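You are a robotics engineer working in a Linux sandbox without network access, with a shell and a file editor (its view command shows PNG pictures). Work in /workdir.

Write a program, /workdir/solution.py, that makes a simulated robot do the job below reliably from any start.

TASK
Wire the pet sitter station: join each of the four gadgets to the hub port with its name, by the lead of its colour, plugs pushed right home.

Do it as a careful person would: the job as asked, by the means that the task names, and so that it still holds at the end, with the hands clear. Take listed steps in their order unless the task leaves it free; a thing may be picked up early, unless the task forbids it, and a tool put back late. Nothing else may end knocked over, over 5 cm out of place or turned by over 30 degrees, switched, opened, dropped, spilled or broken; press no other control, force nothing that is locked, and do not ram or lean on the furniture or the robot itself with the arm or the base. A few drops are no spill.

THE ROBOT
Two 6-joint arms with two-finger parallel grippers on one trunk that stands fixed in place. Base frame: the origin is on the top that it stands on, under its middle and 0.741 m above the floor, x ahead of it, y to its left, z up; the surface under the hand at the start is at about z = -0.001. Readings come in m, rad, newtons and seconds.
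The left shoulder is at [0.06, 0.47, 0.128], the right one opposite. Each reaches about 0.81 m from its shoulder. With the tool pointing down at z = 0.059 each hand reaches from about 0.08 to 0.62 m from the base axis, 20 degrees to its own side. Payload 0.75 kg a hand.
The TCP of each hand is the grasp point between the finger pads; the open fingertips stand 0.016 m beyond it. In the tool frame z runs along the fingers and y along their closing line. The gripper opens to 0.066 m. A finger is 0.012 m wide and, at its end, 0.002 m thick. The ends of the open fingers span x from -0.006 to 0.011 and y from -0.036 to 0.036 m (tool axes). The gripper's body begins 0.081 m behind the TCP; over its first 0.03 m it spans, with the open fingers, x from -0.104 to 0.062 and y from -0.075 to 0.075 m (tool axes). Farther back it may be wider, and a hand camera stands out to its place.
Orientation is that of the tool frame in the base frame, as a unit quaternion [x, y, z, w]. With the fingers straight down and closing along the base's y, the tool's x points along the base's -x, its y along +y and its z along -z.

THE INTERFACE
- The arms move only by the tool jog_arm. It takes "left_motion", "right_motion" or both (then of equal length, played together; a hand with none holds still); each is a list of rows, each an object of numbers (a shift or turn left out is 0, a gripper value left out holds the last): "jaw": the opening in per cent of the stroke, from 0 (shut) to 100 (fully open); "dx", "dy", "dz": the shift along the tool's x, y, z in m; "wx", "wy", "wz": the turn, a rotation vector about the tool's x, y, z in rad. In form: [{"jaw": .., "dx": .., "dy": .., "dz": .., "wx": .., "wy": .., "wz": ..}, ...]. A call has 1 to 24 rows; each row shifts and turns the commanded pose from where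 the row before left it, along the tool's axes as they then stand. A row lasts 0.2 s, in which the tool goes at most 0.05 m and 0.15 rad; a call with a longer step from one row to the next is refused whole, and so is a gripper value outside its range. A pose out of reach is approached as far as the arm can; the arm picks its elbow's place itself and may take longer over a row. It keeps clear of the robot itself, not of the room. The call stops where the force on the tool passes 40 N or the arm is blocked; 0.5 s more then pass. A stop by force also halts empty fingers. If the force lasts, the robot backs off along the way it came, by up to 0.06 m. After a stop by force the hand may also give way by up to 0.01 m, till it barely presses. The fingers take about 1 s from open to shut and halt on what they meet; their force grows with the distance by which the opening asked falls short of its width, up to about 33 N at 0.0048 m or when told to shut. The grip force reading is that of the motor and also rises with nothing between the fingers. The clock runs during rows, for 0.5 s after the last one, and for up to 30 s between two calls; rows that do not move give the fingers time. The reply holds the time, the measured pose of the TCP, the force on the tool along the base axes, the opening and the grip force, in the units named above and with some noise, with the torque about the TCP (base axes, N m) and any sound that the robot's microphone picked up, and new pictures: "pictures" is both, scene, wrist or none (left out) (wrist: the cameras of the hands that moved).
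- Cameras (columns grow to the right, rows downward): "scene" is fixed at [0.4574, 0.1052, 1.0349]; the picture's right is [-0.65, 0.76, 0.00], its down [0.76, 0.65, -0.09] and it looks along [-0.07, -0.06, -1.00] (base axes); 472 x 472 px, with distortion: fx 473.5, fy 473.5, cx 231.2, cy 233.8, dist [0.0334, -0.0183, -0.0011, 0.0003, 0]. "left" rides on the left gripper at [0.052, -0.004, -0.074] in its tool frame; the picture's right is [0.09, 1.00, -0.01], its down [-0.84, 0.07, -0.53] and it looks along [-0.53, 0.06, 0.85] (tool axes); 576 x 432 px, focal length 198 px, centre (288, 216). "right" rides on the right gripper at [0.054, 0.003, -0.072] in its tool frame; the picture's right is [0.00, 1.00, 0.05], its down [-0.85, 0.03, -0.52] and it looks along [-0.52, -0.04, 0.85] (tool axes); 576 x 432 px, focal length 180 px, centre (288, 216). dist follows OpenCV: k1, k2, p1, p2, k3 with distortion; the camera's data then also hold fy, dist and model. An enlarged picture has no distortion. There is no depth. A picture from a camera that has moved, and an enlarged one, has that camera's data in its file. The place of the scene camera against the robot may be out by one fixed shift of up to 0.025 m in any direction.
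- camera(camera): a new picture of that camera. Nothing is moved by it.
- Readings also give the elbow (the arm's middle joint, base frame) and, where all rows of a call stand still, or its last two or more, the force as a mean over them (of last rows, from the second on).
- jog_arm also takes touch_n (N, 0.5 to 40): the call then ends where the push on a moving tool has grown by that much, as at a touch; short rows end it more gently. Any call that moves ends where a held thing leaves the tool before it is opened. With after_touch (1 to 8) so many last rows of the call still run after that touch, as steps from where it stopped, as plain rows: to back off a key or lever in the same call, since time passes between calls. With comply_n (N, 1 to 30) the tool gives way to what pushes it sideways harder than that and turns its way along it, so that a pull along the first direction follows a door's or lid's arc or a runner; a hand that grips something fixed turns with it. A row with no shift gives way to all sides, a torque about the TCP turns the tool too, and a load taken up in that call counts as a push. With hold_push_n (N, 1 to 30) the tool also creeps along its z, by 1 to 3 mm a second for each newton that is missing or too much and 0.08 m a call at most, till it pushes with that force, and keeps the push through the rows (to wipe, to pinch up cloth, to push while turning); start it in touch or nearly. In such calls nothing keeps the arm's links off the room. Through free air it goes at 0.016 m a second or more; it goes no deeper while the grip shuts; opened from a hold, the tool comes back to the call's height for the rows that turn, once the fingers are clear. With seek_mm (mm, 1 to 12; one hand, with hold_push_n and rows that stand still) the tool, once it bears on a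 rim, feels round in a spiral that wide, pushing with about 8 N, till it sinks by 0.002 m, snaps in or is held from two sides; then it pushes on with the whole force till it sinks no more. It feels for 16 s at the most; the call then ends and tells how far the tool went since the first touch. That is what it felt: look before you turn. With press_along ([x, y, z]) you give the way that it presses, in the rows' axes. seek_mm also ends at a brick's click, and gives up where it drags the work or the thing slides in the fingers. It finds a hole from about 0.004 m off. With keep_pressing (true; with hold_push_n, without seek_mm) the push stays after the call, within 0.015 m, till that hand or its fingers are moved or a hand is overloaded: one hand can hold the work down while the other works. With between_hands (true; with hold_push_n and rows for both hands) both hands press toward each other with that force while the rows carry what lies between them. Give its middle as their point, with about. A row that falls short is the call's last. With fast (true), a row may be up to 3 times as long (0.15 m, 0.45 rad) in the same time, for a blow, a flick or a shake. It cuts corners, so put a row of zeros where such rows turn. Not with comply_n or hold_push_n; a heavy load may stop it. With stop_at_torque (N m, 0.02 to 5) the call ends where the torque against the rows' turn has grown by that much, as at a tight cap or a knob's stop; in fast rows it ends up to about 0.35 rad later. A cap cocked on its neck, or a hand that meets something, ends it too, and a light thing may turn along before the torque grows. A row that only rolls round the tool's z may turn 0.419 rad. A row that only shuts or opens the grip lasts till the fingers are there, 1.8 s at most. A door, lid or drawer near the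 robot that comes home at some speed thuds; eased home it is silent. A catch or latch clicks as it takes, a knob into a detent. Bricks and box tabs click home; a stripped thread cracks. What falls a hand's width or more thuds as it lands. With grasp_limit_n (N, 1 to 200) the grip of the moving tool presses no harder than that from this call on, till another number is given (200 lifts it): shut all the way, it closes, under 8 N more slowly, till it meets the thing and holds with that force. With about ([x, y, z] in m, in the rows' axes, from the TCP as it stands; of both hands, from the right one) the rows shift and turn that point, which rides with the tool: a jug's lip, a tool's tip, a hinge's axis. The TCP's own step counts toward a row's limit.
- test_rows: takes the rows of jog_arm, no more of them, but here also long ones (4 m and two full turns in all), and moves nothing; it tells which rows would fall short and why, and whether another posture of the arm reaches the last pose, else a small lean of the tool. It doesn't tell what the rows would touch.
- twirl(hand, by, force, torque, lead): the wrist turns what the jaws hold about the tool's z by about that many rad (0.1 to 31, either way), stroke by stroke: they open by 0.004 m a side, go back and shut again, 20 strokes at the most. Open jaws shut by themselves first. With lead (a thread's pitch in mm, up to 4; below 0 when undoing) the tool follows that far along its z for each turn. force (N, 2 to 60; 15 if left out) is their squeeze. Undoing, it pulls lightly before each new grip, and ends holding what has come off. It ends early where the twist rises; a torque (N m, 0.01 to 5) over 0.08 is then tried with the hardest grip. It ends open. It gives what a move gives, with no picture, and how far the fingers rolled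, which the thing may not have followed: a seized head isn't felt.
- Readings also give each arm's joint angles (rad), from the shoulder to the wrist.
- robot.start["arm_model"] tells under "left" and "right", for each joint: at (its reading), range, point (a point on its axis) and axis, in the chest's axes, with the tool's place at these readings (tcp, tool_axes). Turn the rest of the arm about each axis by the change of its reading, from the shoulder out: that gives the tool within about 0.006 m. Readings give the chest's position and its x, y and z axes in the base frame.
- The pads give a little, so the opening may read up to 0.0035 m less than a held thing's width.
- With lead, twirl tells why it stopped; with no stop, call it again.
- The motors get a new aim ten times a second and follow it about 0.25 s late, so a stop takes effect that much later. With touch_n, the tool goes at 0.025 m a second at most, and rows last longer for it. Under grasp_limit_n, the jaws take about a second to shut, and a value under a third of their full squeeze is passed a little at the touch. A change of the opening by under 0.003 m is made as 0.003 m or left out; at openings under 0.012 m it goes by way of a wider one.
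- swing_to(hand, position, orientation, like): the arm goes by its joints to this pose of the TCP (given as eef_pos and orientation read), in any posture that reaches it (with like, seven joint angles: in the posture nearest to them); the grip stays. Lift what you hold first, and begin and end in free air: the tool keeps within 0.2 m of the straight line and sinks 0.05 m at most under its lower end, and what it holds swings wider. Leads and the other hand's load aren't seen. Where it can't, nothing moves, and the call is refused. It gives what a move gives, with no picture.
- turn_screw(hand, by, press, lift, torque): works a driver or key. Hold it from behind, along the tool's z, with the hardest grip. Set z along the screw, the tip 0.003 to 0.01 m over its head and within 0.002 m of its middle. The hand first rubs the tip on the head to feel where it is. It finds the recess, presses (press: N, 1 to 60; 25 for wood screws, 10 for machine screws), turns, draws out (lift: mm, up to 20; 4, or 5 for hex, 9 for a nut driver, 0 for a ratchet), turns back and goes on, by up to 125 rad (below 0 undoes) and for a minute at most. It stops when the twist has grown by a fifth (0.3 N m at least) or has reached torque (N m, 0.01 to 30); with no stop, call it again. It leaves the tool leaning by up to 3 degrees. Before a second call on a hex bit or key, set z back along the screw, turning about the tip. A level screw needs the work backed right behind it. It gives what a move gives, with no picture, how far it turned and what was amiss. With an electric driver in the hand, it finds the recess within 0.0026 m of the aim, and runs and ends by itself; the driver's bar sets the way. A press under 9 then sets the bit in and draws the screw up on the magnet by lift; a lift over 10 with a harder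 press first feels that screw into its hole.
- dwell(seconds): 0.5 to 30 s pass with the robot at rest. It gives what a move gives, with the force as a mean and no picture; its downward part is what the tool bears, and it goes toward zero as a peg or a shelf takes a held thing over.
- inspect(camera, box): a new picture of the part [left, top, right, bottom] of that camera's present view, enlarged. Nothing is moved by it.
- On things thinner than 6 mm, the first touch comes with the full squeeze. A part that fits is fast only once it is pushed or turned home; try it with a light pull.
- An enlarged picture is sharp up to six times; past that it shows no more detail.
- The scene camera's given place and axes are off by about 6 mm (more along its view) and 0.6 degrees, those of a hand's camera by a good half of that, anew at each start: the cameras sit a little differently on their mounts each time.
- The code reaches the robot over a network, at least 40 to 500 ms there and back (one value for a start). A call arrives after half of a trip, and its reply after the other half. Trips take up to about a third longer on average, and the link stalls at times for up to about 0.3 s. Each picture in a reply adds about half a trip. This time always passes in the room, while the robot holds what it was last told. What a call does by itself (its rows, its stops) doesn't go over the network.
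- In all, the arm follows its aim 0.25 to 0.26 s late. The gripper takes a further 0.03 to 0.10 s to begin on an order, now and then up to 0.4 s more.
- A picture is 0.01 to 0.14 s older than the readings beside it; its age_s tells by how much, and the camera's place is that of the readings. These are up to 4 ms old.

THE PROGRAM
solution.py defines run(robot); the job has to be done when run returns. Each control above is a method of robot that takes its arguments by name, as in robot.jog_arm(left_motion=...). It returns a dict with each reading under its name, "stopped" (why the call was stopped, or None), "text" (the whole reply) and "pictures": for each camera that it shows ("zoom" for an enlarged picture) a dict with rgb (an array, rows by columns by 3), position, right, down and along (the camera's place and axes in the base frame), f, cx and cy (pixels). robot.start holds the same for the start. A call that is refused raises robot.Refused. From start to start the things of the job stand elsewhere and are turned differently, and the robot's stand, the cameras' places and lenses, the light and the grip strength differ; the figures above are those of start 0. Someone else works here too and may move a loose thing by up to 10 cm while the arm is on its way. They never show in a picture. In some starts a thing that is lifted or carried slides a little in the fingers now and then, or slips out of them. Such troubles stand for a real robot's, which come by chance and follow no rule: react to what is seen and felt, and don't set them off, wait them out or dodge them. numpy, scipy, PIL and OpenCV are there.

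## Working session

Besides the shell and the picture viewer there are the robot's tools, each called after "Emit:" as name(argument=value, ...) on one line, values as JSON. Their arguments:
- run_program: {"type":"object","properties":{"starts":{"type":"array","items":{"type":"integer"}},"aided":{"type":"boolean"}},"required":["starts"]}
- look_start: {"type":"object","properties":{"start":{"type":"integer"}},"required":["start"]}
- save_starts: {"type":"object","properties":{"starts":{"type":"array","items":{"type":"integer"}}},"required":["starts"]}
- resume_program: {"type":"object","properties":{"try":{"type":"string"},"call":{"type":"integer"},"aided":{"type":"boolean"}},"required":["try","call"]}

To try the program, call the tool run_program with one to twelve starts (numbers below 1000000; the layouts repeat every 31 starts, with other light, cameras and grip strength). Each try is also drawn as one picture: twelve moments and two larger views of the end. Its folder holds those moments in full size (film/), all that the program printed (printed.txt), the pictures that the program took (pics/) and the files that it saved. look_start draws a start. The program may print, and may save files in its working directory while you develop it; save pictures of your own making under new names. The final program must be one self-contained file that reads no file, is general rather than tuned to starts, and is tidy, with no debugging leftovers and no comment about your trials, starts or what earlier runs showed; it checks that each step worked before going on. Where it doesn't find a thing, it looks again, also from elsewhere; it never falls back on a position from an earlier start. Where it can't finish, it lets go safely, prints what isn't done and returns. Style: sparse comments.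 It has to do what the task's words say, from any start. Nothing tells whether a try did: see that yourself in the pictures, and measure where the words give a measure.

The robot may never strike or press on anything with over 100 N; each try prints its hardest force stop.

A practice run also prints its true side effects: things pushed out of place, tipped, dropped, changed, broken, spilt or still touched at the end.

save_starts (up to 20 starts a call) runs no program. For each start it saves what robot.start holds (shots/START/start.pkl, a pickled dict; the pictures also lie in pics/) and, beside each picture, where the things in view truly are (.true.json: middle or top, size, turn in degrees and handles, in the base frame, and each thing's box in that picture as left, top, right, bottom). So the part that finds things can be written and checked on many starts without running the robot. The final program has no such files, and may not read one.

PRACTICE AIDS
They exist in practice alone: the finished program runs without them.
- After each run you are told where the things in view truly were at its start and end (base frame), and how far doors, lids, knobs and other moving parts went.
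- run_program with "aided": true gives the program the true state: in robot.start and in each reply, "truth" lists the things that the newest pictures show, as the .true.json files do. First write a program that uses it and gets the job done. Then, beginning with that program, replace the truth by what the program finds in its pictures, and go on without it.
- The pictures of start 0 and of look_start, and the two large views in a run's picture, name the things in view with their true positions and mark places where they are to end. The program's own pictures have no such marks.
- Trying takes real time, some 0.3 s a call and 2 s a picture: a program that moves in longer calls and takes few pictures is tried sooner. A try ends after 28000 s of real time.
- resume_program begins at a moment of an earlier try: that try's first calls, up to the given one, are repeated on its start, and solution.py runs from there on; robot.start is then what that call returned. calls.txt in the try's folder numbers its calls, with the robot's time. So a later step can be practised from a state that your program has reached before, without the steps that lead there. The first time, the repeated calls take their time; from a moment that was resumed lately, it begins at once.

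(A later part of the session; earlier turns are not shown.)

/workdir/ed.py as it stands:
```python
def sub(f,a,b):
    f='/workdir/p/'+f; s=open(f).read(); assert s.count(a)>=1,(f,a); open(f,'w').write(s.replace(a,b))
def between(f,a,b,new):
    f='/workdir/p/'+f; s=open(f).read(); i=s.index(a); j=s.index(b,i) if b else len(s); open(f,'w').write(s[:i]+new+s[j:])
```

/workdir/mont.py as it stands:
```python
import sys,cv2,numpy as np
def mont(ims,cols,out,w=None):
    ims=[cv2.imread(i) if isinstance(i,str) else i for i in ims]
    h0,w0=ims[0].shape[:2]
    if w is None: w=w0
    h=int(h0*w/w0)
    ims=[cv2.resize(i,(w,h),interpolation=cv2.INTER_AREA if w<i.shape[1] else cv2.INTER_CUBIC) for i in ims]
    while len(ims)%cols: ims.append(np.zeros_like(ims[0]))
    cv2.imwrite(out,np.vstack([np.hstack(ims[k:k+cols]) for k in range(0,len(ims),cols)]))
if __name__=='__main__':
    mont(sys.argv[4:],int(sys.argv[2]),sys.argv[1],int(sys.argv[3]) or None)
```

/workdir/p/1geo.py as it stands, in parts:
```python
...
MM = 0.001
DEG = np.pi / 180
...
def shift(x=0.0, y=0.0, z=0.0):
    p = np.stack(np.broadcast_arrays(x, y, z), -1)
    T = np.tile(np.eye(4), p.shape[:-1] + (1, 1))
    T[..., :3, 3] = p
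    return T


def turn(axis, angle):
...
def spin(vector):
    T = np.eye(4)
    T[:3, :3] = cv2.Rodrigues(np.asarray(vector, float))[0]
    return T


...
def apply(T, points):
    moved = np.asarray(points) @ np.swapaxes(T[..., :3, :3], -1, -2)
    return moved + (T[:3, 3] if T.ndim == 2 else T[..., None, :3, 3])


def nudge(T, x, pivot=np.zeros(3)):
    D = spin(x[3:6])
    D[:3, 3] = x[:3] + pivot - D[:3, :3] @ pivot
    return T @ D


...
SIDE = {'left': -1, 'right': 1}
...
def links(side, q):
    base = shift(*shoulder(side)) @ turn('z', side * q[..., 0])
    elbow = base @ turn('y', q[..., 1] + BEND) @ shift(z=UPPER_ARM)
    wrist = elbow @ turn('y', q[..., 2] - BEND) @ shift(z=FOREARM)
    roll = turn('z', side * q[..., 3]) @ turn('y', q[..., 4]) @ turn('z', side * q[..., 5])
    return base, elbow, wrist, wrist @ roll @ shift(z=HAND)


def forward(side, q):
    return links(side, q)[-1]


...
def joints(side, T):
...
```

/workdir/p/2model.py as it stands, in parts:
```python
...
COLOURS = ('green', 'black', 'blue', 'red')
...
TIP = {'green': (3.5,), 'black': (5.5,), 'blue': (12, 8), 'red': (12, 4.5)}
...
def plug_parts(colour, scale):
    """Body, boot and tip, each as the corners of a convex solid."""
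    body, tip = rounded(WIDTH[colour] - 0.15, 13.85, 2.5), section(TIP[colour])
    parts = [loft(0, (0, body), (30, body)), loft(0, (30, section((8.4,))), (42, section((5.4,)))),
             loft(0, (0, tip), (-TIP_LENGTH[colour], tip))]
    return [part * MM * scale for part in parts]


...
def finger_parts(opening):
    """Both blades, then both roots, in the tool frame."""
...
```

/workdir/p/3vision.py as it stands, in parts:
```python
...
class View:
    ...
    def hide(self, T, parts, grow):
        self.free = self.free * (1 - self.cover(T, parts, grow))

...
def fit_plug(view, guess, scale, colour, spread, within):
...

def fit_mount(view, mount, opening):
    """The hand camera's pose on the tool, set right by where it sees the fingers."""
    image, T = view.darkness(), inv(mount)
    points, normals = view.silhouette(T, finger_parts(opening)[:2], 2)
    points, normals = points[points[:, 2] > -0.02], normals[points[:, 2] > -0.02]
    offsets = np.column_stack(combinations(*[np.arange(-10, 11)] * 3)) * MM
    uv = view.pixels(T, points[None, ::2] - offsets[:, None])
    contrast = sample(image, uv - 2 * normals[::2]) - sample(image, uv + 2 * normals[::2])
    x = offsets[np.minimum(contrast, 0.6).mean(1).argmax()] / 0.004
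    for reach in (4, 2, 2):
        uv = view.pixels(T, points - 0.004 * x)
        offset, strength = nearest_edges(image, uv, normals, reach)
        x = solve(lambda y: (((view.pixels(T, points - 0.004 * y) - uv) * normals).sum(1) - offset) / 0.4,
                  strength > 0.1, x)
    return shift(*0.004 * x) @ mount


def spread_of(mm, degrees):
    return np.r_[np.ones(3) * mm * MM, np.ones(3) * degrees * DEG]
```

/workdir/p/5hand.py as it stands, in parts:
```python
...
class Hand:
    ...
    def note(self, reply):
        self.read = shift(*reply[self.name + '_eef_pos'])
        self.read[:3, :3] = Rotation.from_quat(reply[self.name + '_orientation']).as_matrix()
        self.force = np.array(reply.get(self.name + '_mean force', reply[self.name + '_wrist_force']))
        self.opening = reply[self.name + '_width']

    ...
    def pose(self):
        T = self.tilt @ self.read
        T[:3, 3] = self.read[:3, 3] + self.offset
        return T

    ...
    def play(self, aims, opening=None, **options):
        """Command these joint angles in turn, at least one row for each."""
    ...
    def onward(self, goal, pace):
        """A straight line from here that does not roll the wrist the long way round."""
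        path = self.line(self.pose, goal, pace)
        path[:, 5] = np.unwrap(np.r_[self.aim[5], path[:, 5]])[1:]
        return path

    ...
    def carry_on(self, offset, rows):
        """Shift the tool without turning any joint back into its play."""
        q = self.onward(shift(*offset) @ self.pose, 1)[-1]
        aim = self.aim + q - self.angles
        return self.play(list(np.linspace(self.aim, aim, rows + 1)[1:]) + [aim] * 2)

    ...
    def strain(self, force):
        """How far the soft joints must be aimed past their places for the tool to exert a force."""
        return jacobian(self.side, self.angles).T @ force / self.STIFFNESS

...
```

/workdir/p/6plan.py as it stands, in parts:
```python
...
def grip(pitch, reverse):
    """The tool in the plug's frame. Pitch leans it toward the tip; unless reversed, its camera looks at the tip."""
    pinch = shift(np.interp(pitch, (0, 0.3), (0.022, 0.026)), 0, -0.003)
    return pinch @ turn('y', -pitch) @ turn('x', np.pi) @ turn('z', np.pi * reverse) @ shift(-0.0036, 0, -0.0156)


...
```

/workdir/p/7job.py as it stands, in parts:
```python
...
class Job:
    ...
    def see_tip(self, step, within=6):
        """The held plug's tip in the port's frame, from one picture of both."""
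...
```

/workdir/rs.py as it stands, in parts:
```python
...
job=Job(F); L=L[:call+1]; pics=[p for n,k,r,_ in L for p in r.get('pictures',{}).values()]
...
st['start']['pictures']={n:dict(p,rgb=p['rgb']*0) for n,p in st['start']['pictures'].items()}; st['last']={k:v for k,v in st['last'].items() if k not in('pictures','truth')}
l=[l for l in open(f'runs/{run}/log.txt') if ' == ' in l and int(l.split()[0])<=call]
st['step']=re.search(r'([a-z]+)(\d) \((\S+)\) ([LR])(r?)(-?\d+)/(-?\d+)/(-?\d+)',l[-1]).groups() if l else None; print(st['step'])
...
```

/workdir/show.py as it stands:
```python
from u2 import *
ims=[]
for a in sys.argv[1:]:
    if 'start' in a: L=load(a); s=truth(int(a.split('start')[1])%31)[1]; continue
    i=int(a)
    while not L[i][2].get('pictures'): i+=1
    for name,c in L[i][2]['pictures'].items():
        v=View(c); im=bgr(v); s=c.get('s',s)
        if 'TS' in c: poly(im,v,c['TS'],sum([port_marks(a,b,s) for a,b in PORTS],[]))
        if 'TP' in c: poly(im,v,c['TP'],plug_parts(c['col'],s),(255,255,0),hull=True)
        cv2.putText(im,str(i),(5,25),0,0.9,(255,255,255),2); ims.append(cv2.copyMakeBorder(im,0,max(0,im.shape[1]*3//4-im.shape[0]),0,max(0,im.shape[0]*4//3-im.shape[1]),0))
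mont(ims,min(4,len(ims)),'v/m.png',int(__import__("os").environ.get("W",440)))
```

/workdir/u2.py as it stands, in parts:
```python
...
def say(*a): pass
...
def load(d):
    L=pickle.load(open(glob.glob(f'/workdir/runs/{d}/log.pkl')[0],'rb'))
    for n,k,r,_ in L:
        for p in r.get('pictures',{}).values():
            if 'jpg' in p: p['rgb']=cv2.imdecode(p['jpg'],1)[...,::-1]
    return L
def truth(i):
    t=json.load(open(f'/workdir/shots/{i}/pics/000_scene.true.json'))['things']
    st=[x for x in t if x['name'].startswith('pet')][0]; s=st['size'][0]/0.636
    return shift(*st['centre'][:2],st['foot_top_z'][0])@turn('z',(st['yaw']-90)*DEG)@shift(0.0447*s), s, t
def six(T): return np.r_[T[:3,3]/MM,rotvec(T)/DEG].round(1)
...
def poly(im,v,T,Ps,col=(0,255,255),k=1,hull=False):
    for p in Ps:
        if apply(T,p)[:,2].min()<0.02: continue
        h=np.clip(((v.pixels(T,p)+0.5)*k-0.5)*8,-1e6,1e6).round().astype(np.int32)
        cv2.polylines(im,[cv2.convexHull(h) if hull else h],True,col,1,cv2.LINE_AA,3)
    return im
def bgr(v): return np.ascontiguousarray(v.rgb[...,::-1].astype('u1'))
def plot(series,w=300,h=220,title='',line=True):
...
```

View /workdir/v/m.png

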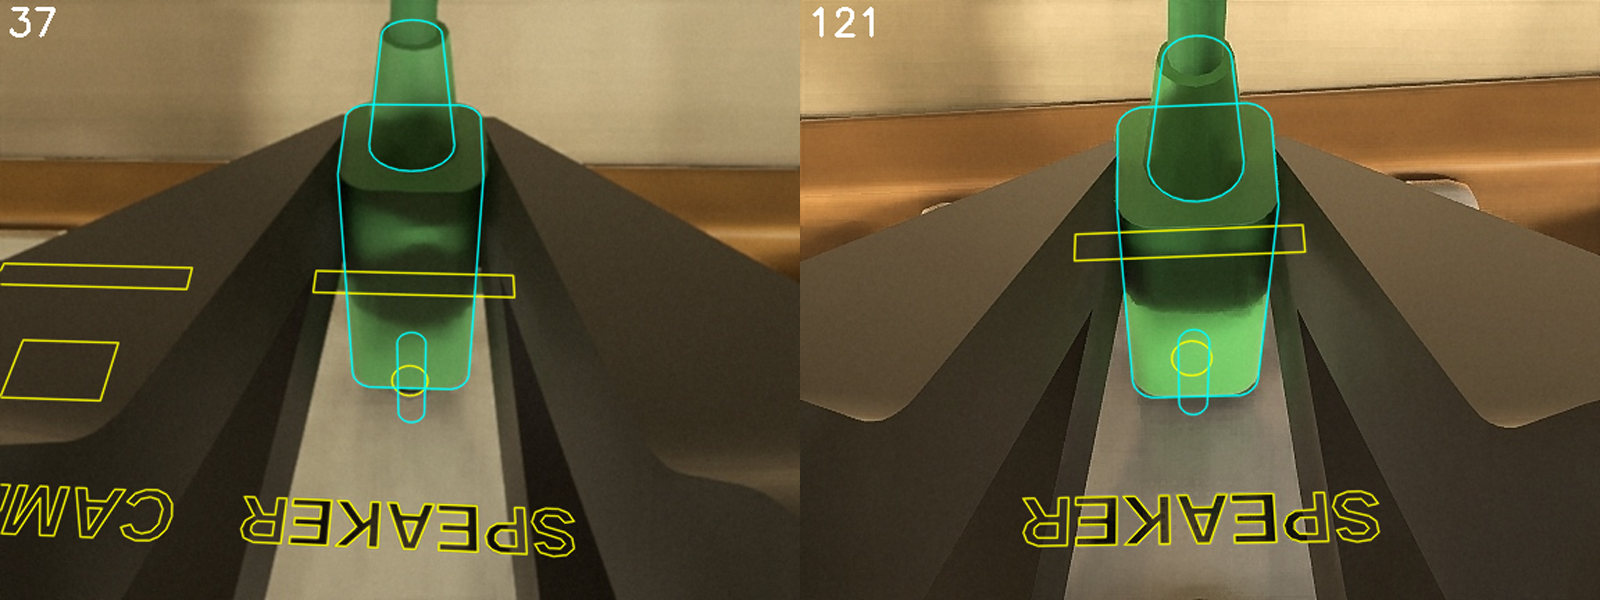

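```bash
cd /workdir && cat > x3.py <<'E'
def experiment(robot,job,step):
    job.held=job.seen; a=step.hand; S=job.scene.station; axes=S[:3,:3]; tip=job.see_tip(step)
    a.carry_on(-(tip[0]+0.004)*axes[:,0],4); job.see_tip(step); say('in',six(job.tip))
    port=S@job.scene.port(step.port); R0=a.pose.copy()
    def go(F,p=0,y=0,**k):
        tipl=job.held@shift(-0.008); P=a.pose@tipl
        W=S@turn('y',p*DEG)@turn('z',y*DEG)@inv(S)@R0@tipl; W[:3,3]=P[:3,3]
        aim=a.onward(W@inv(tipl),1)[-1]+a.SAG-a.strain(axes@np.array((F,0,-3.)))
        r=a.play(list(np.linspace(a.aim,aim,4)[1:])+[aim]*2,**k); job.see_tip(step)
        say(F,p,y,six(job.tip),six(step.grip@job.held)[[0,4]],a.force@axes,'%d'%(norm(forward(a.side,aim)[:3,3]-a.read[:3,3])/MM),r.get('heard'))
        return r.get('heard')
    for x in [(7,0),(10,0),(10,-2),(10,-4),(10,-6),(10,-4,2),(10,-4,-2),(13,-4),(13,-2),(13,-6),(16,-4),(16,-2),(16,-6),(18,-4)]:
        if go(*x): break
    d=(forward(a.side,a.aim)[:3,:3].T@(forward(a.side,a.aim)[:3,3]-a.read[:3,3])); d/=norm(d)
    for f in (22,30):
        r=robot.jog_arm(right_motion=[{}]*12,hold_push_n=f,press_along=d.tolist()); a.note(r); a.partner.note(r); job.see_tip(step)
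        say('hp',f,six(job.tip),a.force@axes,a.partner.force,r['time'],r['stopped'],r.get('heard'),[l for l in r['text'].split('\n') if not l.startswith(('left_','right_','chest','time'))])
E
python3 rs.py 016_start16 53 x3.py
```

```text
('green', '2', '115,-227,-60', 'R', '', '-8', '0', '0')
```

Emit:
resume_program(try="016_start16", call=53, aided=true)

```text
start 16: the program ran to its end; ended at 141 s after 29 calls; force stops 0; side effects: sitter speaker lead b is still touched; picture: runs/018_start16/film.png
truly, at the start (base frame, m): green lead middle [0.347, -0.325, 0.006]; green plug middle [0.224, -0.318, 0.01], turned 21.0 degrees; green plug middle [0.331, -0.197, 0.01], turned 23.0 degrees; black lead middle [0.431, -0.075, 0.006]; black plug middle [0.307, -0.082, 0.01], turned 67.0 degrees; black plug middle [0.356, 0.01, 0.01], turned 81.0 degrees; blue lead middle [0.455, 0.145, 0.006]; blue plug middle [0.334, 0.08, 0.01], turned 77.0 degrees; blue plug middle [0.38, 0.227, 0.01], turned 117.0 degrees; red lead middle [0.451, 0.36, 0.006]; red plug middle [0.337, 0.26, 0.01], turned 112.0 degrees; red plug middle [0.363, 0.447, 0.01], turned 103.0 degrees; pet sitter station middle [0.191, 0.057, 0.061], turned 84.0 degrees; wiring board middle [0.311, 0.045, -0.002], turned 84.0 degrees
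truly, at the end (base frame, m): green lead middle [0.321, -0.135, 0.014]; green plug middle [0.234, -0.295, 0.01], turned 124.0 degrees; green plug middle [0.241, -0.016, 0.041], turned 82.0 degrees; black lead middle [0.431, -0.075, 0.006]; black plug middle [0.307, -0.082, 0.01], turned 67.0 degrees; black plug middle [0.356, 0.01, 0.01], turned 79.0 degrees; blue lead middle [0.455, 0.145, 0.006]; blue plug middle [0.333, 0.08, 0.01], turned 76.0 degrees; blue plug middle [0.38, 0.227, 0.01], turned 117.0 degrees; red lead middle [0.451, 0.359, 0.006]; red plug middle [0.337, 0.26, 0.01], turned 110.0 degrees; red plug middle [0.362, 0.447, 0.01], turned 101.0 degrees; pet sitter station middle [0.191, 0.057, 0.061], turned 84.0 degrees; wiring board middle [0.311, 0.045, -0.002], turned 84.0 degrees
```

```bash
cd /workdir && ./lg '018*'
```

```text
## 018_start16
3 in [-1.3 -0.8 0 0.3 4.2 -0.1]
5 7 0 0 [-4.5 -0.1 0.2 0.6 4.1 0.1] [-2.6 -0.8] [6.8 2 2.4] 22 None
7 10 0 0 [-4.5 -0.1 0.2 0.6 4 -0.1] [-2.6 -0.8] [9 -1 2.7] 36 None
9 10 -2 0 [-5 -0.1 0 0.3 2.7 0.2] [-2.5 -0.8] [10.2 0.2 5.1] 36 None
11 10 -4 0 [-6.7 -0.2 0.2 -0.2 2.3 0.1] [-2.4 0.4] [10 0.7 5.4] 35 None
13 10 -6 0 [-8.3 0 -0.2 -0.3 0.9 -0.4] [-2.5 1.5] [10 1.2 5.2] 35 None
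15 10 -4 2 [-9.6 -0.2 0 -0.3 1.7 1.1] [-2.4 1.4] [8.6 -3.1 0.9] 35 None
17 10 -4 -2 [-9.5 0 0 -0.2 1.4 -0.1] [-2.3 1.1] [12 0.6 6.3] 35 None
19 13 -4 0 [-9.6 0 -0.1 -0.3 1.4 -0.2] [-2.2 1.1] [12.2 -3.4 0.1] 47 None
21 13 -2 0 [-9.6 0.1 0 -0.2 1.5 -0.2] [-2.1 -0.5] [12.2 -4 1.5] 46 None
23 13 -6 0 [-10.7 0 -0.4 0.2 -0.5 -0.1] [-1.9 -0.2] [13.2 1.3 5.1] 46 None
25 16 -4 0 [-13 -0.1 -0.5 0.2 -0.7 0.4] [-1.6 -0.9] [15.3 -1.5 0.3] 54 snap
27 hp 22 [-12.9 0 -0.3 0.4 -0.6 -0.3] [17.9 -2.7 2.2] [-4 6.1 35.6] 137.7 stopped in row 11 (right hand): the arm was blocked; the commanded pose is now the measured one None ["right joints allow a turn about the tool's z of: [4.887, -1.047]", 'stops so far: 1', 'stopped in row 11 (right hand): the arm was blocked; the commanded pose is now the measured one']
29 hp 30 [-13.5 0.4 -0.7 0.1 -0.6 -1.7] [8.2 -7.3 4.1] [-0.2 -0.4 0.4] 141.0 None None ["right joints allow a turn about the tool's z of: [4.887, -1.222]", 'stops so far: 1']
```

```bash
cd /workdir && cat a17.py; python3 -c "
from u2 import *
for i in range(31,62):
    S,s,t=truth(i); out=[]
    for c in COLOURS:
        P=sorted([apply(inv(S),x['centre'])[:2]/MM for x in t if x['name']==c+' plug'],key=lambda p:p[1])
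        out.append(' '.join('%3d,%4d'%tuple(p) for p in P))
    print('%2d'%(i%31),'%3d %4d %3d %.2f'%(*six(S)[[0,1,5]],s),' | '.join(out))
"
```

```text
from u2 import *
import u2
u2.say=lambda *a:None
class H:
    def __init__(s,n): s.name=n; s.side=SIDE[n]
    def reading_for(s,T):
        R=turn('y',2*DEG)@T; R[...,:3,3]=T[...,:3,3]; return R
def desc(st):
    g=np.argmin(abs(Planner.GRIPS-st.grip).sum((1,2)))
    return '%s%s%d/%d/%d'%(st.hand.name[0].upper(),'r' if Planner.REVERSE[g] else '',round(Planner.PITCH[g]/DEG),round(st.take/DEG),round(st.leave/DEG))+('' if st.spot is None else '>(%d,%d,%d)'%tuple(six(st.spot)[[0,1,5]]))
for i in map(int,sys.argv[1:]) if sys.argv[1:] else range(31):
    S,s,t=truth(i); sc=Scene.__new__(Scene); sc.station=S; sc.scale=s; sc.cables={c:np.zeros((0,2)) for c in COLOURS}; hs=[H('left'),H('right')]; pl=Planner(sc,hs); out=[]; t0=time.time()
    for c in COLOURS:
        P=sorted([inv(S)@shift(*x['centre'][:2],S[2,3]+0.007*s)@turn('z',(x['yaw']-90)*DEG)@shift(-(42-TIP_LENGTH[c])/2000*s) for x in t if x['name']==c+' plug'],key=lambda p:p[1,3])
        if len(P)<2: continue
        for p,k in zip(P,[k for k in range(8) if PORTS[k][0]==c]):
            cost,st=pl.route(p,k); d='%s%d[%.0f] '%(c[:3],k,cost)+desc(st); n=0
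            while st.spot is not None and n<3: st=pl.route(st.spot,k)[1]; d+=desc(st); n+=1
            if cost>4: out.append(d)
    print(i,'%.0fs'%(time.time()-t0),' | '.join(out),flush=True)
 0 354   59  -1 0.99  35,-367  55,-254 | 100,-169  39, -10 |  68,  31  40, 158 |  38, 203  29, 339
 1 278   52  -1 0.97 108,-399 129,-259 |  41,-152  47, -24 |  39,  17  97, 159 |  97, 232  58, 352
 2 414    6   5 0.93 104,-419  65,-210 | 102,-112  70,  14 |  73,  31  68, 106 | 103, 179  13, 398
 3 366   65   3 0.95  88,-359  75,-254 |  57,-153 102, -26 | 106,  34  48, 183 |  72, 236  66, 340
 4 303   44  -6 0.94  43,-344 139,-242 | 118,-169  66, -57 |  81,  51 106, 113 |  53, 195 107, 397
 5 365   60   3 0.95 107,-325 135,-250 | 126,-158  72, -66 |  55, -18  84, 202 |  49, 232  85, 358
 6 350   88   5 0.95  92,-351 117,-277 |  92,-103  27, -39 |  70,  40 109, 171 |  42, 243  76, 397
 7 327   58   1 0.95  67,-329 135,-257 |  74,-131 117, -61 |  46,  14  66, 204 |  74, 234 141, 358
 8 444   78   8 0.99  90,-401  64,-269 |  57,-137  97, -14 |  74,  55  85, 143 |  92, 221  46, 381
 9 428  103  10 1.00  63,-347 125,-232 |  70,-141  74,  11 |  66,  33  44, 159 |  91, 248 128, 382
10 324   68   1 0.98 135,-367  93,-267 |  59,-120  96,   1 | 114,  58  99, 173 |  87, 205 133, 383
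11 399   79   5 0.96 103,-372  92,-249 | 123,-134  86,  -1 |  70,  32  94, 132 |  72, 235  99, 327
12 366   86   8 0.95  49,-401  93,-224 |  22,-139  37, -76 |  51,   7  72, 207 |  72, 235  50, 376
13 276   30  -5 0.94  91,-388 123,-270 |  76,-149  59,  15 |  88,   3  34, 164 |  37, 239  91, 356
14 306   49   3 0.94 101,-342  80,-282 |  54,-161 123, -51 | 123,  42 131, 171 |  63, 216  44, 375
15 434   34   2 1.00  59,-404  56,-296 |  64,-147 113, -72 |  41,  23  84, 112 |  73, 215  67, 399
16 234   52  -6 0.98  28,-369 122,-237 |  86,-126 125, -29 |  96,  37 126, 188 |  80, 217  86, 405
17 449   71   0 1.00   5,-378  68,-295 | 106,-191  89, -22 |  92,  14 123, 189 | 102, 228  42, 370
18 407   36  -3 0.94  39,-365  23,-228 |  60,-143  97, -36 |  40,  -6  72, 148 |  52, 205  46, 360
19 473   29   4 0.98  89,-354  36,-264 |  39,-150  37, -53 | 115,  37 117, 183 |  51, 235   7, 397
20 360   84   3 0.99  86,-404  76,-216 |  68,-129  68,  -9 |  42,  33  47, 168 |  97, 200  35, 365
21 445   58   0 1.00  47,-328  37,-266 | 100,-143  73,  -1 |  68,  30  56, 115 |  59, 196  43, 387
22 341   85  -4 0.96 105,-384 103,-277 | 106,-131 106, -12 | 115,  49 127, 153 |  68, 179  79, 352
23 451   -8  -7 0.96 101,-338  26,-284 |  26,-164  95, -14 |  45,  28  91, 157 | 113, 217  36, 329
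24 373   17  -5 0.94  98,-395  69,-212 |  80,-137  50, -99 | 105,  47 119, 126 |  46, 246  51, 338
25 258   22  -1 0.94 101,-392  87,-252 | 109,-174  86, -75 |  94,  -3 111, 119 |  55, 202  97, 357
26 319   31   0 0.94 105,-362  60,-210 |  71,-129 126, -42 | 101,  -9  89, 129 |  85, 205  96, 400
27 452   17  11 0.94  93,-376 109,-227 |  41,-168 110, -69 |  86,  -5 100, 185 | 102, 228  56, 397
28 316   65   6 0.93  93,-341  93,-274 |  80,-125  94, -29 |  51,   1  67, 117 |  48, 231  51, 393
29 455    0  -5 0.99 125,-349  98,-276 |  40,-171  48, -74 |  95,   9  44, 152 |  95, 245  62, 320
30 345   42  -8 1.01  70,-340  82,-250 |  87,-142  95,  -8 | 107,  48  40, 154 |  29, 225  57, 341
```

```bash
cd /workdir && for s in 16 25 4; do ./lg -a 016_start$s | grep -E "runup|==" | awk '/==/{print; n=0} /runup/{if(n<3)print; n++}' | head -20; done; ./lg -a 016_start16 | sed -n '/^236 /,/^267 /p' | grep -v face
```

```text
18 == t42 green2 (115,-227,-60) R-8/0/0
26 #runup [-2.6 3.6 0.4] [-5 -7 4 1 -5 -2] [0 1 1 1 0 0]
27 #runup [-0.7 -1.1 0.7] [-4 0 -4 0 0 -3] [0 1 1 1 0 0]
28 #runup [-0.2 1.2 -2.3] [-9 -8 -1 5 3 -8] [0 1 1 1 0 0]
83 == t0 blue0 (82,39,-7) R-4/10/0
91 #runup [-11.8 3.8 -14.9] [-5 -10 -15 3 7 -3] [0 1 1 1 0 0]
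92 #runup [1.1 0.3 -3.1] [-4 -29 13 5 -9 -3] [0 1 1 1 0 0]
93 #runup [-1.1 -1.5 -1.4] [-4 -18 -13 2 4 -3] [0 1 1 1 0 0]
151 == t0 blue3 (129,67,-66) R-20/10/0
159 #runup [-0.2 -0.7 0.6] [-5 -10 -5 4 -4 -1] [0 1 1 1 0 0]
179 #runup [3.1 -1.6 -6.3] [6 -36 -4 8 3 3] [1 0 1 1 0 1]
180 #runup [-0.8 -0.3 -0.4] [5 -35 -6 8 3 5] [1 0 1 1 0 1]
211 == t0 black4 (68,-121,-17) R-12/0/10
219 #runup [-7.6 7.3 1.3] [-5 -11 2 7 -7 -6] [0 1 1 1 0 0]
220 #runup [0.2 1.1 0.4] [-6 -8 -1 6 2 -2] [0 1 1 1 0 0]
238 #runup [1 -1.8 -6.1] [5 -42 4 8 -7 4] [1 0 1 1 0 1]
315 == t0 red5 (54,213,23) L-8/0/0
323 #runup [-1.5 -2.5 -0.3] [-5 -5 1 4 -4 -6] [0 1 1 1 0 0]
324 #runup [-0.2 1.2 -0.6] [-4 -2 -5 7 1 -4] [0 1 1 1 0 0]
325 #runup [-0.3 -0.1 0.2] [-2 0 -9 1 4 4] [0 1 1 1 0 0]
18 == t46 red6 (85,367,-25) L-4/20/0
26 #runup [-1.1 -3.1 -0.2] [-7 0 -5 -5 5 5] [0 1 1 0 0 1]
27 #runup [0.6 0.1 -0.6] [-7 -6 0 -3 1 4] [0 1 1 0 0 1]
46 #runup [0.2 0.8 -6.1] [3 -29 -1 8 0 1] [1 0 1 1 0 1]
94 == t0 red5 (42,199,-4) L-12/0/0
102 #runup [0.1 0.2 -0.7] [-8 -3 -6 3 9 -2] [0 1 1 1 0 0]
120 #runup [0.7 1 -1.2] [8 -33 -2 4 0 8] [1 0 1 1 0 1]
121 #runup [-1.1 -0.1 -0.2] [5 -31 -5 6 3 6] [1 0 1 1 0 1]
144 == t0 black7 (77,-87,49) L-20/0/0
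152 #runup [-0.5 0.1 -3.6] [-6 -15 -9 5 4 -1] [0 1 1 1 0 0]
172 #runup [-0.1 0.6 -0.9] [7 -24 -4 2 2 4] [1 0 1 1 0 1]
173 #runup [0.6 -0.4 0.1] [5 -28 2 6 -3 5] [1 0 1 1 0 1]
200 == t0 green1 (91,-399,23) R-12/-20/0
208 #runup [-0.9 -0.5 -0.5] [-6 -4 -3 -4 2 4] [0 1 1 0 0 1]
230 #runup [0.4 -0.9 -3.4] [5 -31 4 8 -4 4] [1 0 1 1 0 1]
231 #runup [-0.1 0.4 -0.1] [5 -29 0 5 3 2] [1 0 1 1 0 1]
268 == t0 green2 (73,-231,9) R-8/0/0
277 == t0 green2 (73,-231,9) R-16/0/0
286 == t0 blue3 (101,114,31) L-4/0/0
294 #runup [-0.9 1.8 -2] [-7 -7 -2 2 -1 -5] [0 1 1 1 0 0]
18 == t40 black7 (57,-69,48) L-16/0/5
26 #runup [-2.5 -1.3 -8.9] [-4 -22 19 9 -14 -4] [0 1 1 1 0 0]
27 #runup [-1.8 1.6 -2.1] [-5 -10 -11 8 2 -2] [0 1 1 1 0 0]
28 #runup [0.3 -0.7 -1.6] [-5 -19 0 7 -3 -5] [0 1 1 1 0 0]
75 == t0 green1 (29,-352,23) R-24/-10/0
83 #runup [-0.4 1.9 0.2] [-6 -3 -2 0 4 5] [0 1 1 0 0 1]
84 #runup [-0.1 -0.5 -0.7] [-3 -4 -4 -3 5 4] [0 1 1 0 0 1]
105 #runup [-1.2 -2.6 -8.1] [5 -31 -7 5 3 6] [1 0 1 1 0 1]
135 == t0 green2 (134,-250,41) R-4/-20/0
143 #runup [-0.3 0.9 -0.1] [-3 -5 -6 -4 6 3] [0 1 1 0 0 1]
164 #runup [1.8 -1.6 -8] [4 -44 9 11 -3 0] [1 0 1 1 0 1]
165 #runup [0.9 -1 -2.1] [7 -44 9 10 -3 -1] [1 0 1 1 0 1]
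207 == t0 red6 (95,401,-8) L-4/20/0
215 #runup [0.1 -3 0.3] [-4 -8 0 -3 -2 6] [0 1 1 0 0 1]
216 #runup [0.2 0 0] [-4 -5 -5 -2 6 8] [0 1 1 0 0 1]
234 #runup [0.1 1.5 -1.9] [4 -28 1 7 -5 1] [1 0 1 1 0 1]
273 == t0 blue3 (100,102,57) L-4/0/0
281 #runup [-1 -0.5 0.4] [-4 -9 1 3 -6 -3] [0 1 1 1 0 0]
298 #runup [0.9 1.3 -5] [5 -38 2 8 -7 -0] [1 0 1 1 0 1]
299 #runup [0.2 -0.2 -1] [5 -41 5 7 -8 7] [1 0 1 1 0 1]
```

```bash
cd /workdir && cat > a18.py <<'E'
from u2 import *
ims=[]
for run in sys.argv[1:]:
    L=load(run); D={n:[] for n in SIDE}; prev={}
    for n,k,r,h in L[1:]:
        if 'left_eef_pos' not in r or not h: continue
        for name,side in SIDE.items():
            T=shift(*r[name+'_eef_pos']); T[:3,:3]=Rotation.from_quat(r[name+'_orientation']).as_matrix(); q=joints(side,T)
            rows=k.get(name+'_motion')
            if rows and name in prev and not r['stopped'] and T[2,3]>0.045 and r[name+'_width']>0.02:
                A=[forward(side,h[name]['aim'])]
                for w in rows[::-1]:
                    S=spin([w['wx'],w['wy'],w['wz']]); S[:3,3]=w['dx'],w['dy'],w['dz']; A.append(A[-1]@inv(S))
                Q=joints(side,np.array(A)); d=Q[0]-Q; way=np.zeros(6)
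                for j in range(6):
                    i=np.argmax(abs(d[:,j])>0.05)
                    if i and (np.diff(d[:i+1,j])*np.sign(d[i,j])>-1e-4).all(): way[j]=np.sign(d[i,j])
                b,e,w,t=links(side,q); R=lambda X:(inv(b)@X)[0,3]
                D[name].append(np.r_[h[name]['aim']-q,way,R(w),R(w)-R(e),R(t)-R(w)])
            prev[name]=q
    for j,c in ((0,12),(1,12),(2,13),(3,12),(4,14)):
        ims.append(plot([(X[m,c],X[m,j].clip(-.06,.06)*1000) for X in map(np.array,D.values()) for m in (X[:,6+j]>0,X[:,6+j]<0)],340,220,'q%d'%j,False))
mont(ims,5,'v/m.png')
E
python3 a18.py 016_start16 016_start25 016_start4
```

```text
(no output)
```

View /workdir/v/m.png

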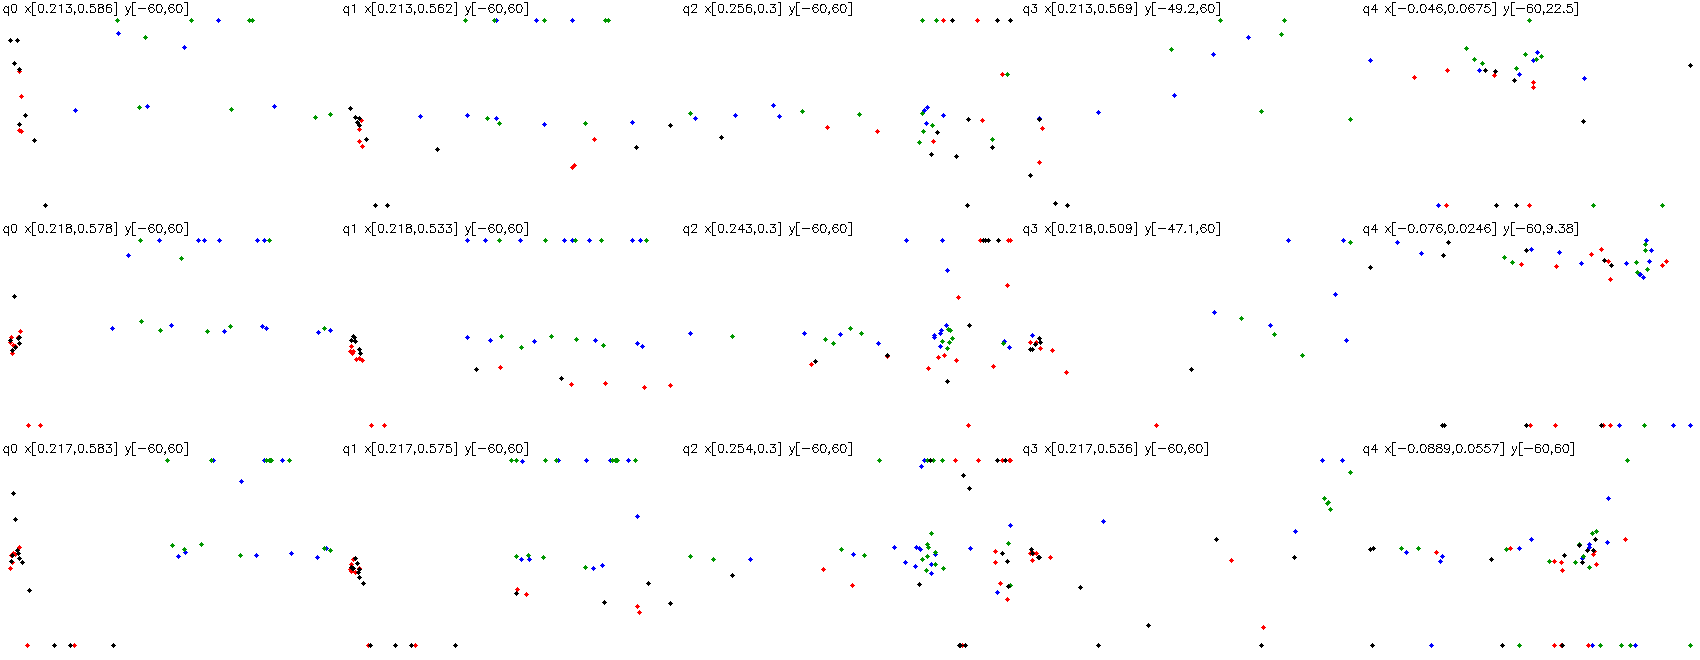

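```bash
cd /workdir && W=520 python3 show.py 016_start25 11 16 17 && cp v/m.png v/a.png && ls runs/016_start25/film | head -20 && cat runs/016_start4/printed.txt | head -5
```

```text
00_0s.png
01_45s.png
02_71s.png
03_111s.png
04_159s.png
05_209s.png
06_293s.png
07_371s.png
08_515s.png
09_713s.png
10_791s.png
11_891s.png
Trying again: right arm stopped: stopped in row 1 (right hand): the arm was blocked; the commanded pose is now the measured one.
Trying again: no clean grip on the blue plug.
Trying again: no clean grip on the blue plug.
Trying again: no clean grip on the blue plug.
Trying again: the blue plug does not show in the fingers.
```

View /workdir/v/a.png

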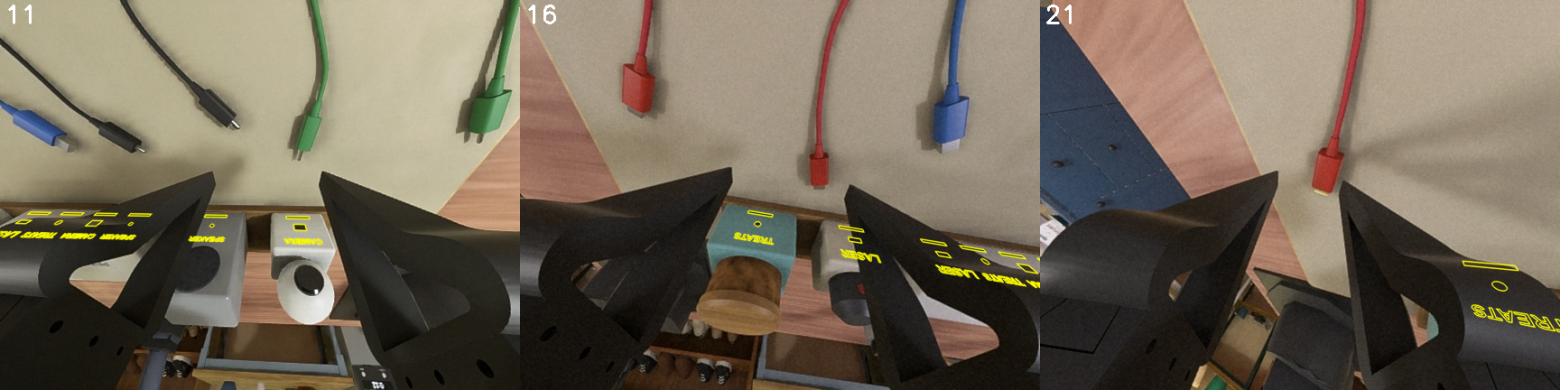

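```bash
cd /workdir && mkdir -p old && cp -r p old/p016 && python3 - <<'E'
from ed import *
sub('3vision.py','''def fit_mount(view''','''def fit_tilted_plug(view, guess, scale, colour, spread, within):
    """The same for a plug that may be pitched or rolled far from the guess."""
    rolls = (0, -30, 30) if len(TIP[colour]) == 1 else (0, -30, 30, 90, -60, 60)
    best = (-1, guess, 0)
    for pitch, roll in sorted(itertools.product((0, -18, 18, -36), rolls), key=norm):
        tilted = nudge(guess, np.r_[0, 0, 0, 0, pitch, 0] * DEG, np.array([0.02, 0, 0])) @ turn('x', roll * DEG)
        pose, quality = fit_plug(view, tilted, scale, colour, spread, within)
        best = max(best, (quality - 0.001 * np.hypot(pitch, roll), pose, quality), key=lambda found: found[0])
        if best[0] > 0.8:
            break
    return best[1:]


def fit_mount(view''')
E
cat > a19.py <<'E'
from u2 import *
import re
ims=[]
for run in sys.argv[1:]:
    L=load(run)
    for l in open(f'runs/{run}/log.txt'):
        m=re.match(r'(\d+) #?plug (\S+) \[(.*)\]',l)
        if not m: continue
        i=int(m[1]); c=L[i][2]['pictures']['zoom']; v=View(c); d=np.array(m[3].split(),float)
        h=L[i][3][L[i][1]['camera']]; op=[r[L[i][1]['camera']+'_width'] for n,k,r,_ in L[:i] if 'left_width' in r][-1]
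        v.hide(inv(h['mount']),finger_parts(op),v.focal/130+1)
        D=spin(d[3:]*DEG); D[:3,3]=d[:3]*MM; g=c['TP']@inv(D); t=time.time()
        T,q=fit_tilted_plug(v,g,c['s'],c['col'],spread_of((7,7,4),(6,5,6)),18)
        print(run[-2:],i,c['col'],m[2],'%.2f'%q,d.round().astype(int),six(inv(g)@T).round().astype(int),'%.1f'%(time.time()-t)) if float(m[2])<0.8 or abs(six(inv(g)@T)-d).max()>4 else 0
        if float(m[2])<0.7:
            im=poly(bgr(v),v,T,plug_parts(c['col'],c['s']),hull=True); cv2.putText(im,str(i),(5,45),0,1.5,(255,255,255),3); ims.append(im)
mont(ims,6,'v/m.png',260)
E
python3 a19.py 016_start16 016_start25 016_start4 | tr -s ' '
```

```text
16 89 blue 0.80 0.78 [-2 0 0 -1 -2 0] [-1 0 -1 4 -8 0] 2.1
16 391 black 0.71 0.63 [ 1 3 29 2 2 1] [-17 3 14 -34 9 3] 1.1
16 414 red 0.82 0.71 [ 0 10 -30 2 -1 1] [ -2 10 -27 -65 -11 -8] 2.3
16 416 red 0.79 0.80 [-2 -2 -1 2 -1 0] [-1 -2 -2 3 -3 0] 0.1
16 436 red 0.59 0.88 [-14 1 -20 0 -1 -2] [ -3 -1 4 88 -11 7] 1.5
16 438 red 0.45 0.47 [-10 2 2 0 0 5] [-12 2 0 0 -1 4] 2.1
25 22 red 0.87 0.84 [ 0 -2 2 1 0 0] [-1 -2 1 5 0 0] 0.1
25 204 green 0.85 0.80 [-11 3 3 1 0 2] [-12 2 2 -6 -1 3] 1.0
25 272 green 0.46 0.87 [ 8 -1 13 4 -2 1] [-1 0 2 24 0 0] 0.4
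25 281 green 0.43 0.87 [ 9 -1 12 3 -2 1] [-1 0 2 25 0 0] 0.4
25 376 green 0.50 0.90 [-10 -2 -4 0 0 0] [-2 0 1 27 1 0] 0.4
25 378 green 0.46 0.73 [-1 0 2 0 1 0] [ 8 2 6 28 1 0] 0.9
25 455 black 0.33 0.86 [ 0 -1 -4 -2 1 -4] [ 3 -2 -4 -9 -37 1] 0.9
25 465 black 0.38 0.87 [ 2 -3 1 2 -1 0] [ 2 -4 -4 -6 -36 1] 0.2
t4 331 blue 0.77 0.77 [-1 0 0 2 0 1] [-1 0 0 2 0 0] 2.0
t4 356 green 0.65 0.85 [ 2 0 3 0 -4 1] [ 2 0 0 -1 -15 1] 0.0
t4 358 green 0.65 0.90 [-3 0 -4 -3 -4 1] [ -3 0 -5 -2 -13 1] 0.1
t4 662 blue 0.59 0.60 [0 2 3 1 1 1] [ 2 1 8 6 14 3] 2.2
t4 664 blue 0.55 0.54 [0 0 1 0 1 0] [-1 0 1 -1 2 0] 2.0
t4 687 blue 0.59 0.62 [-2 0 -4 0 0 2] [-2 0 -4 -1 1 2] 2.1
t4 689 blue 0.62 0.67 [-1 0 0 0 0 0] [ -9 3 -10 3 -40 -11] 1.9
t4 713 blue 0.59 0.63 [0 2 4 2 0 0] [ 1 2 4 3 -7 -2] 2.2
t4 715 blue 0.72 0.75 [ 0 -1 0 0 1 0] [-1 -1 0 -1 2 1] 2.1
t4 744 blue 0.33 0.54 [ 9 19 -15 1 0 3] [-5 5 21 58 10 -1] 2.3
```

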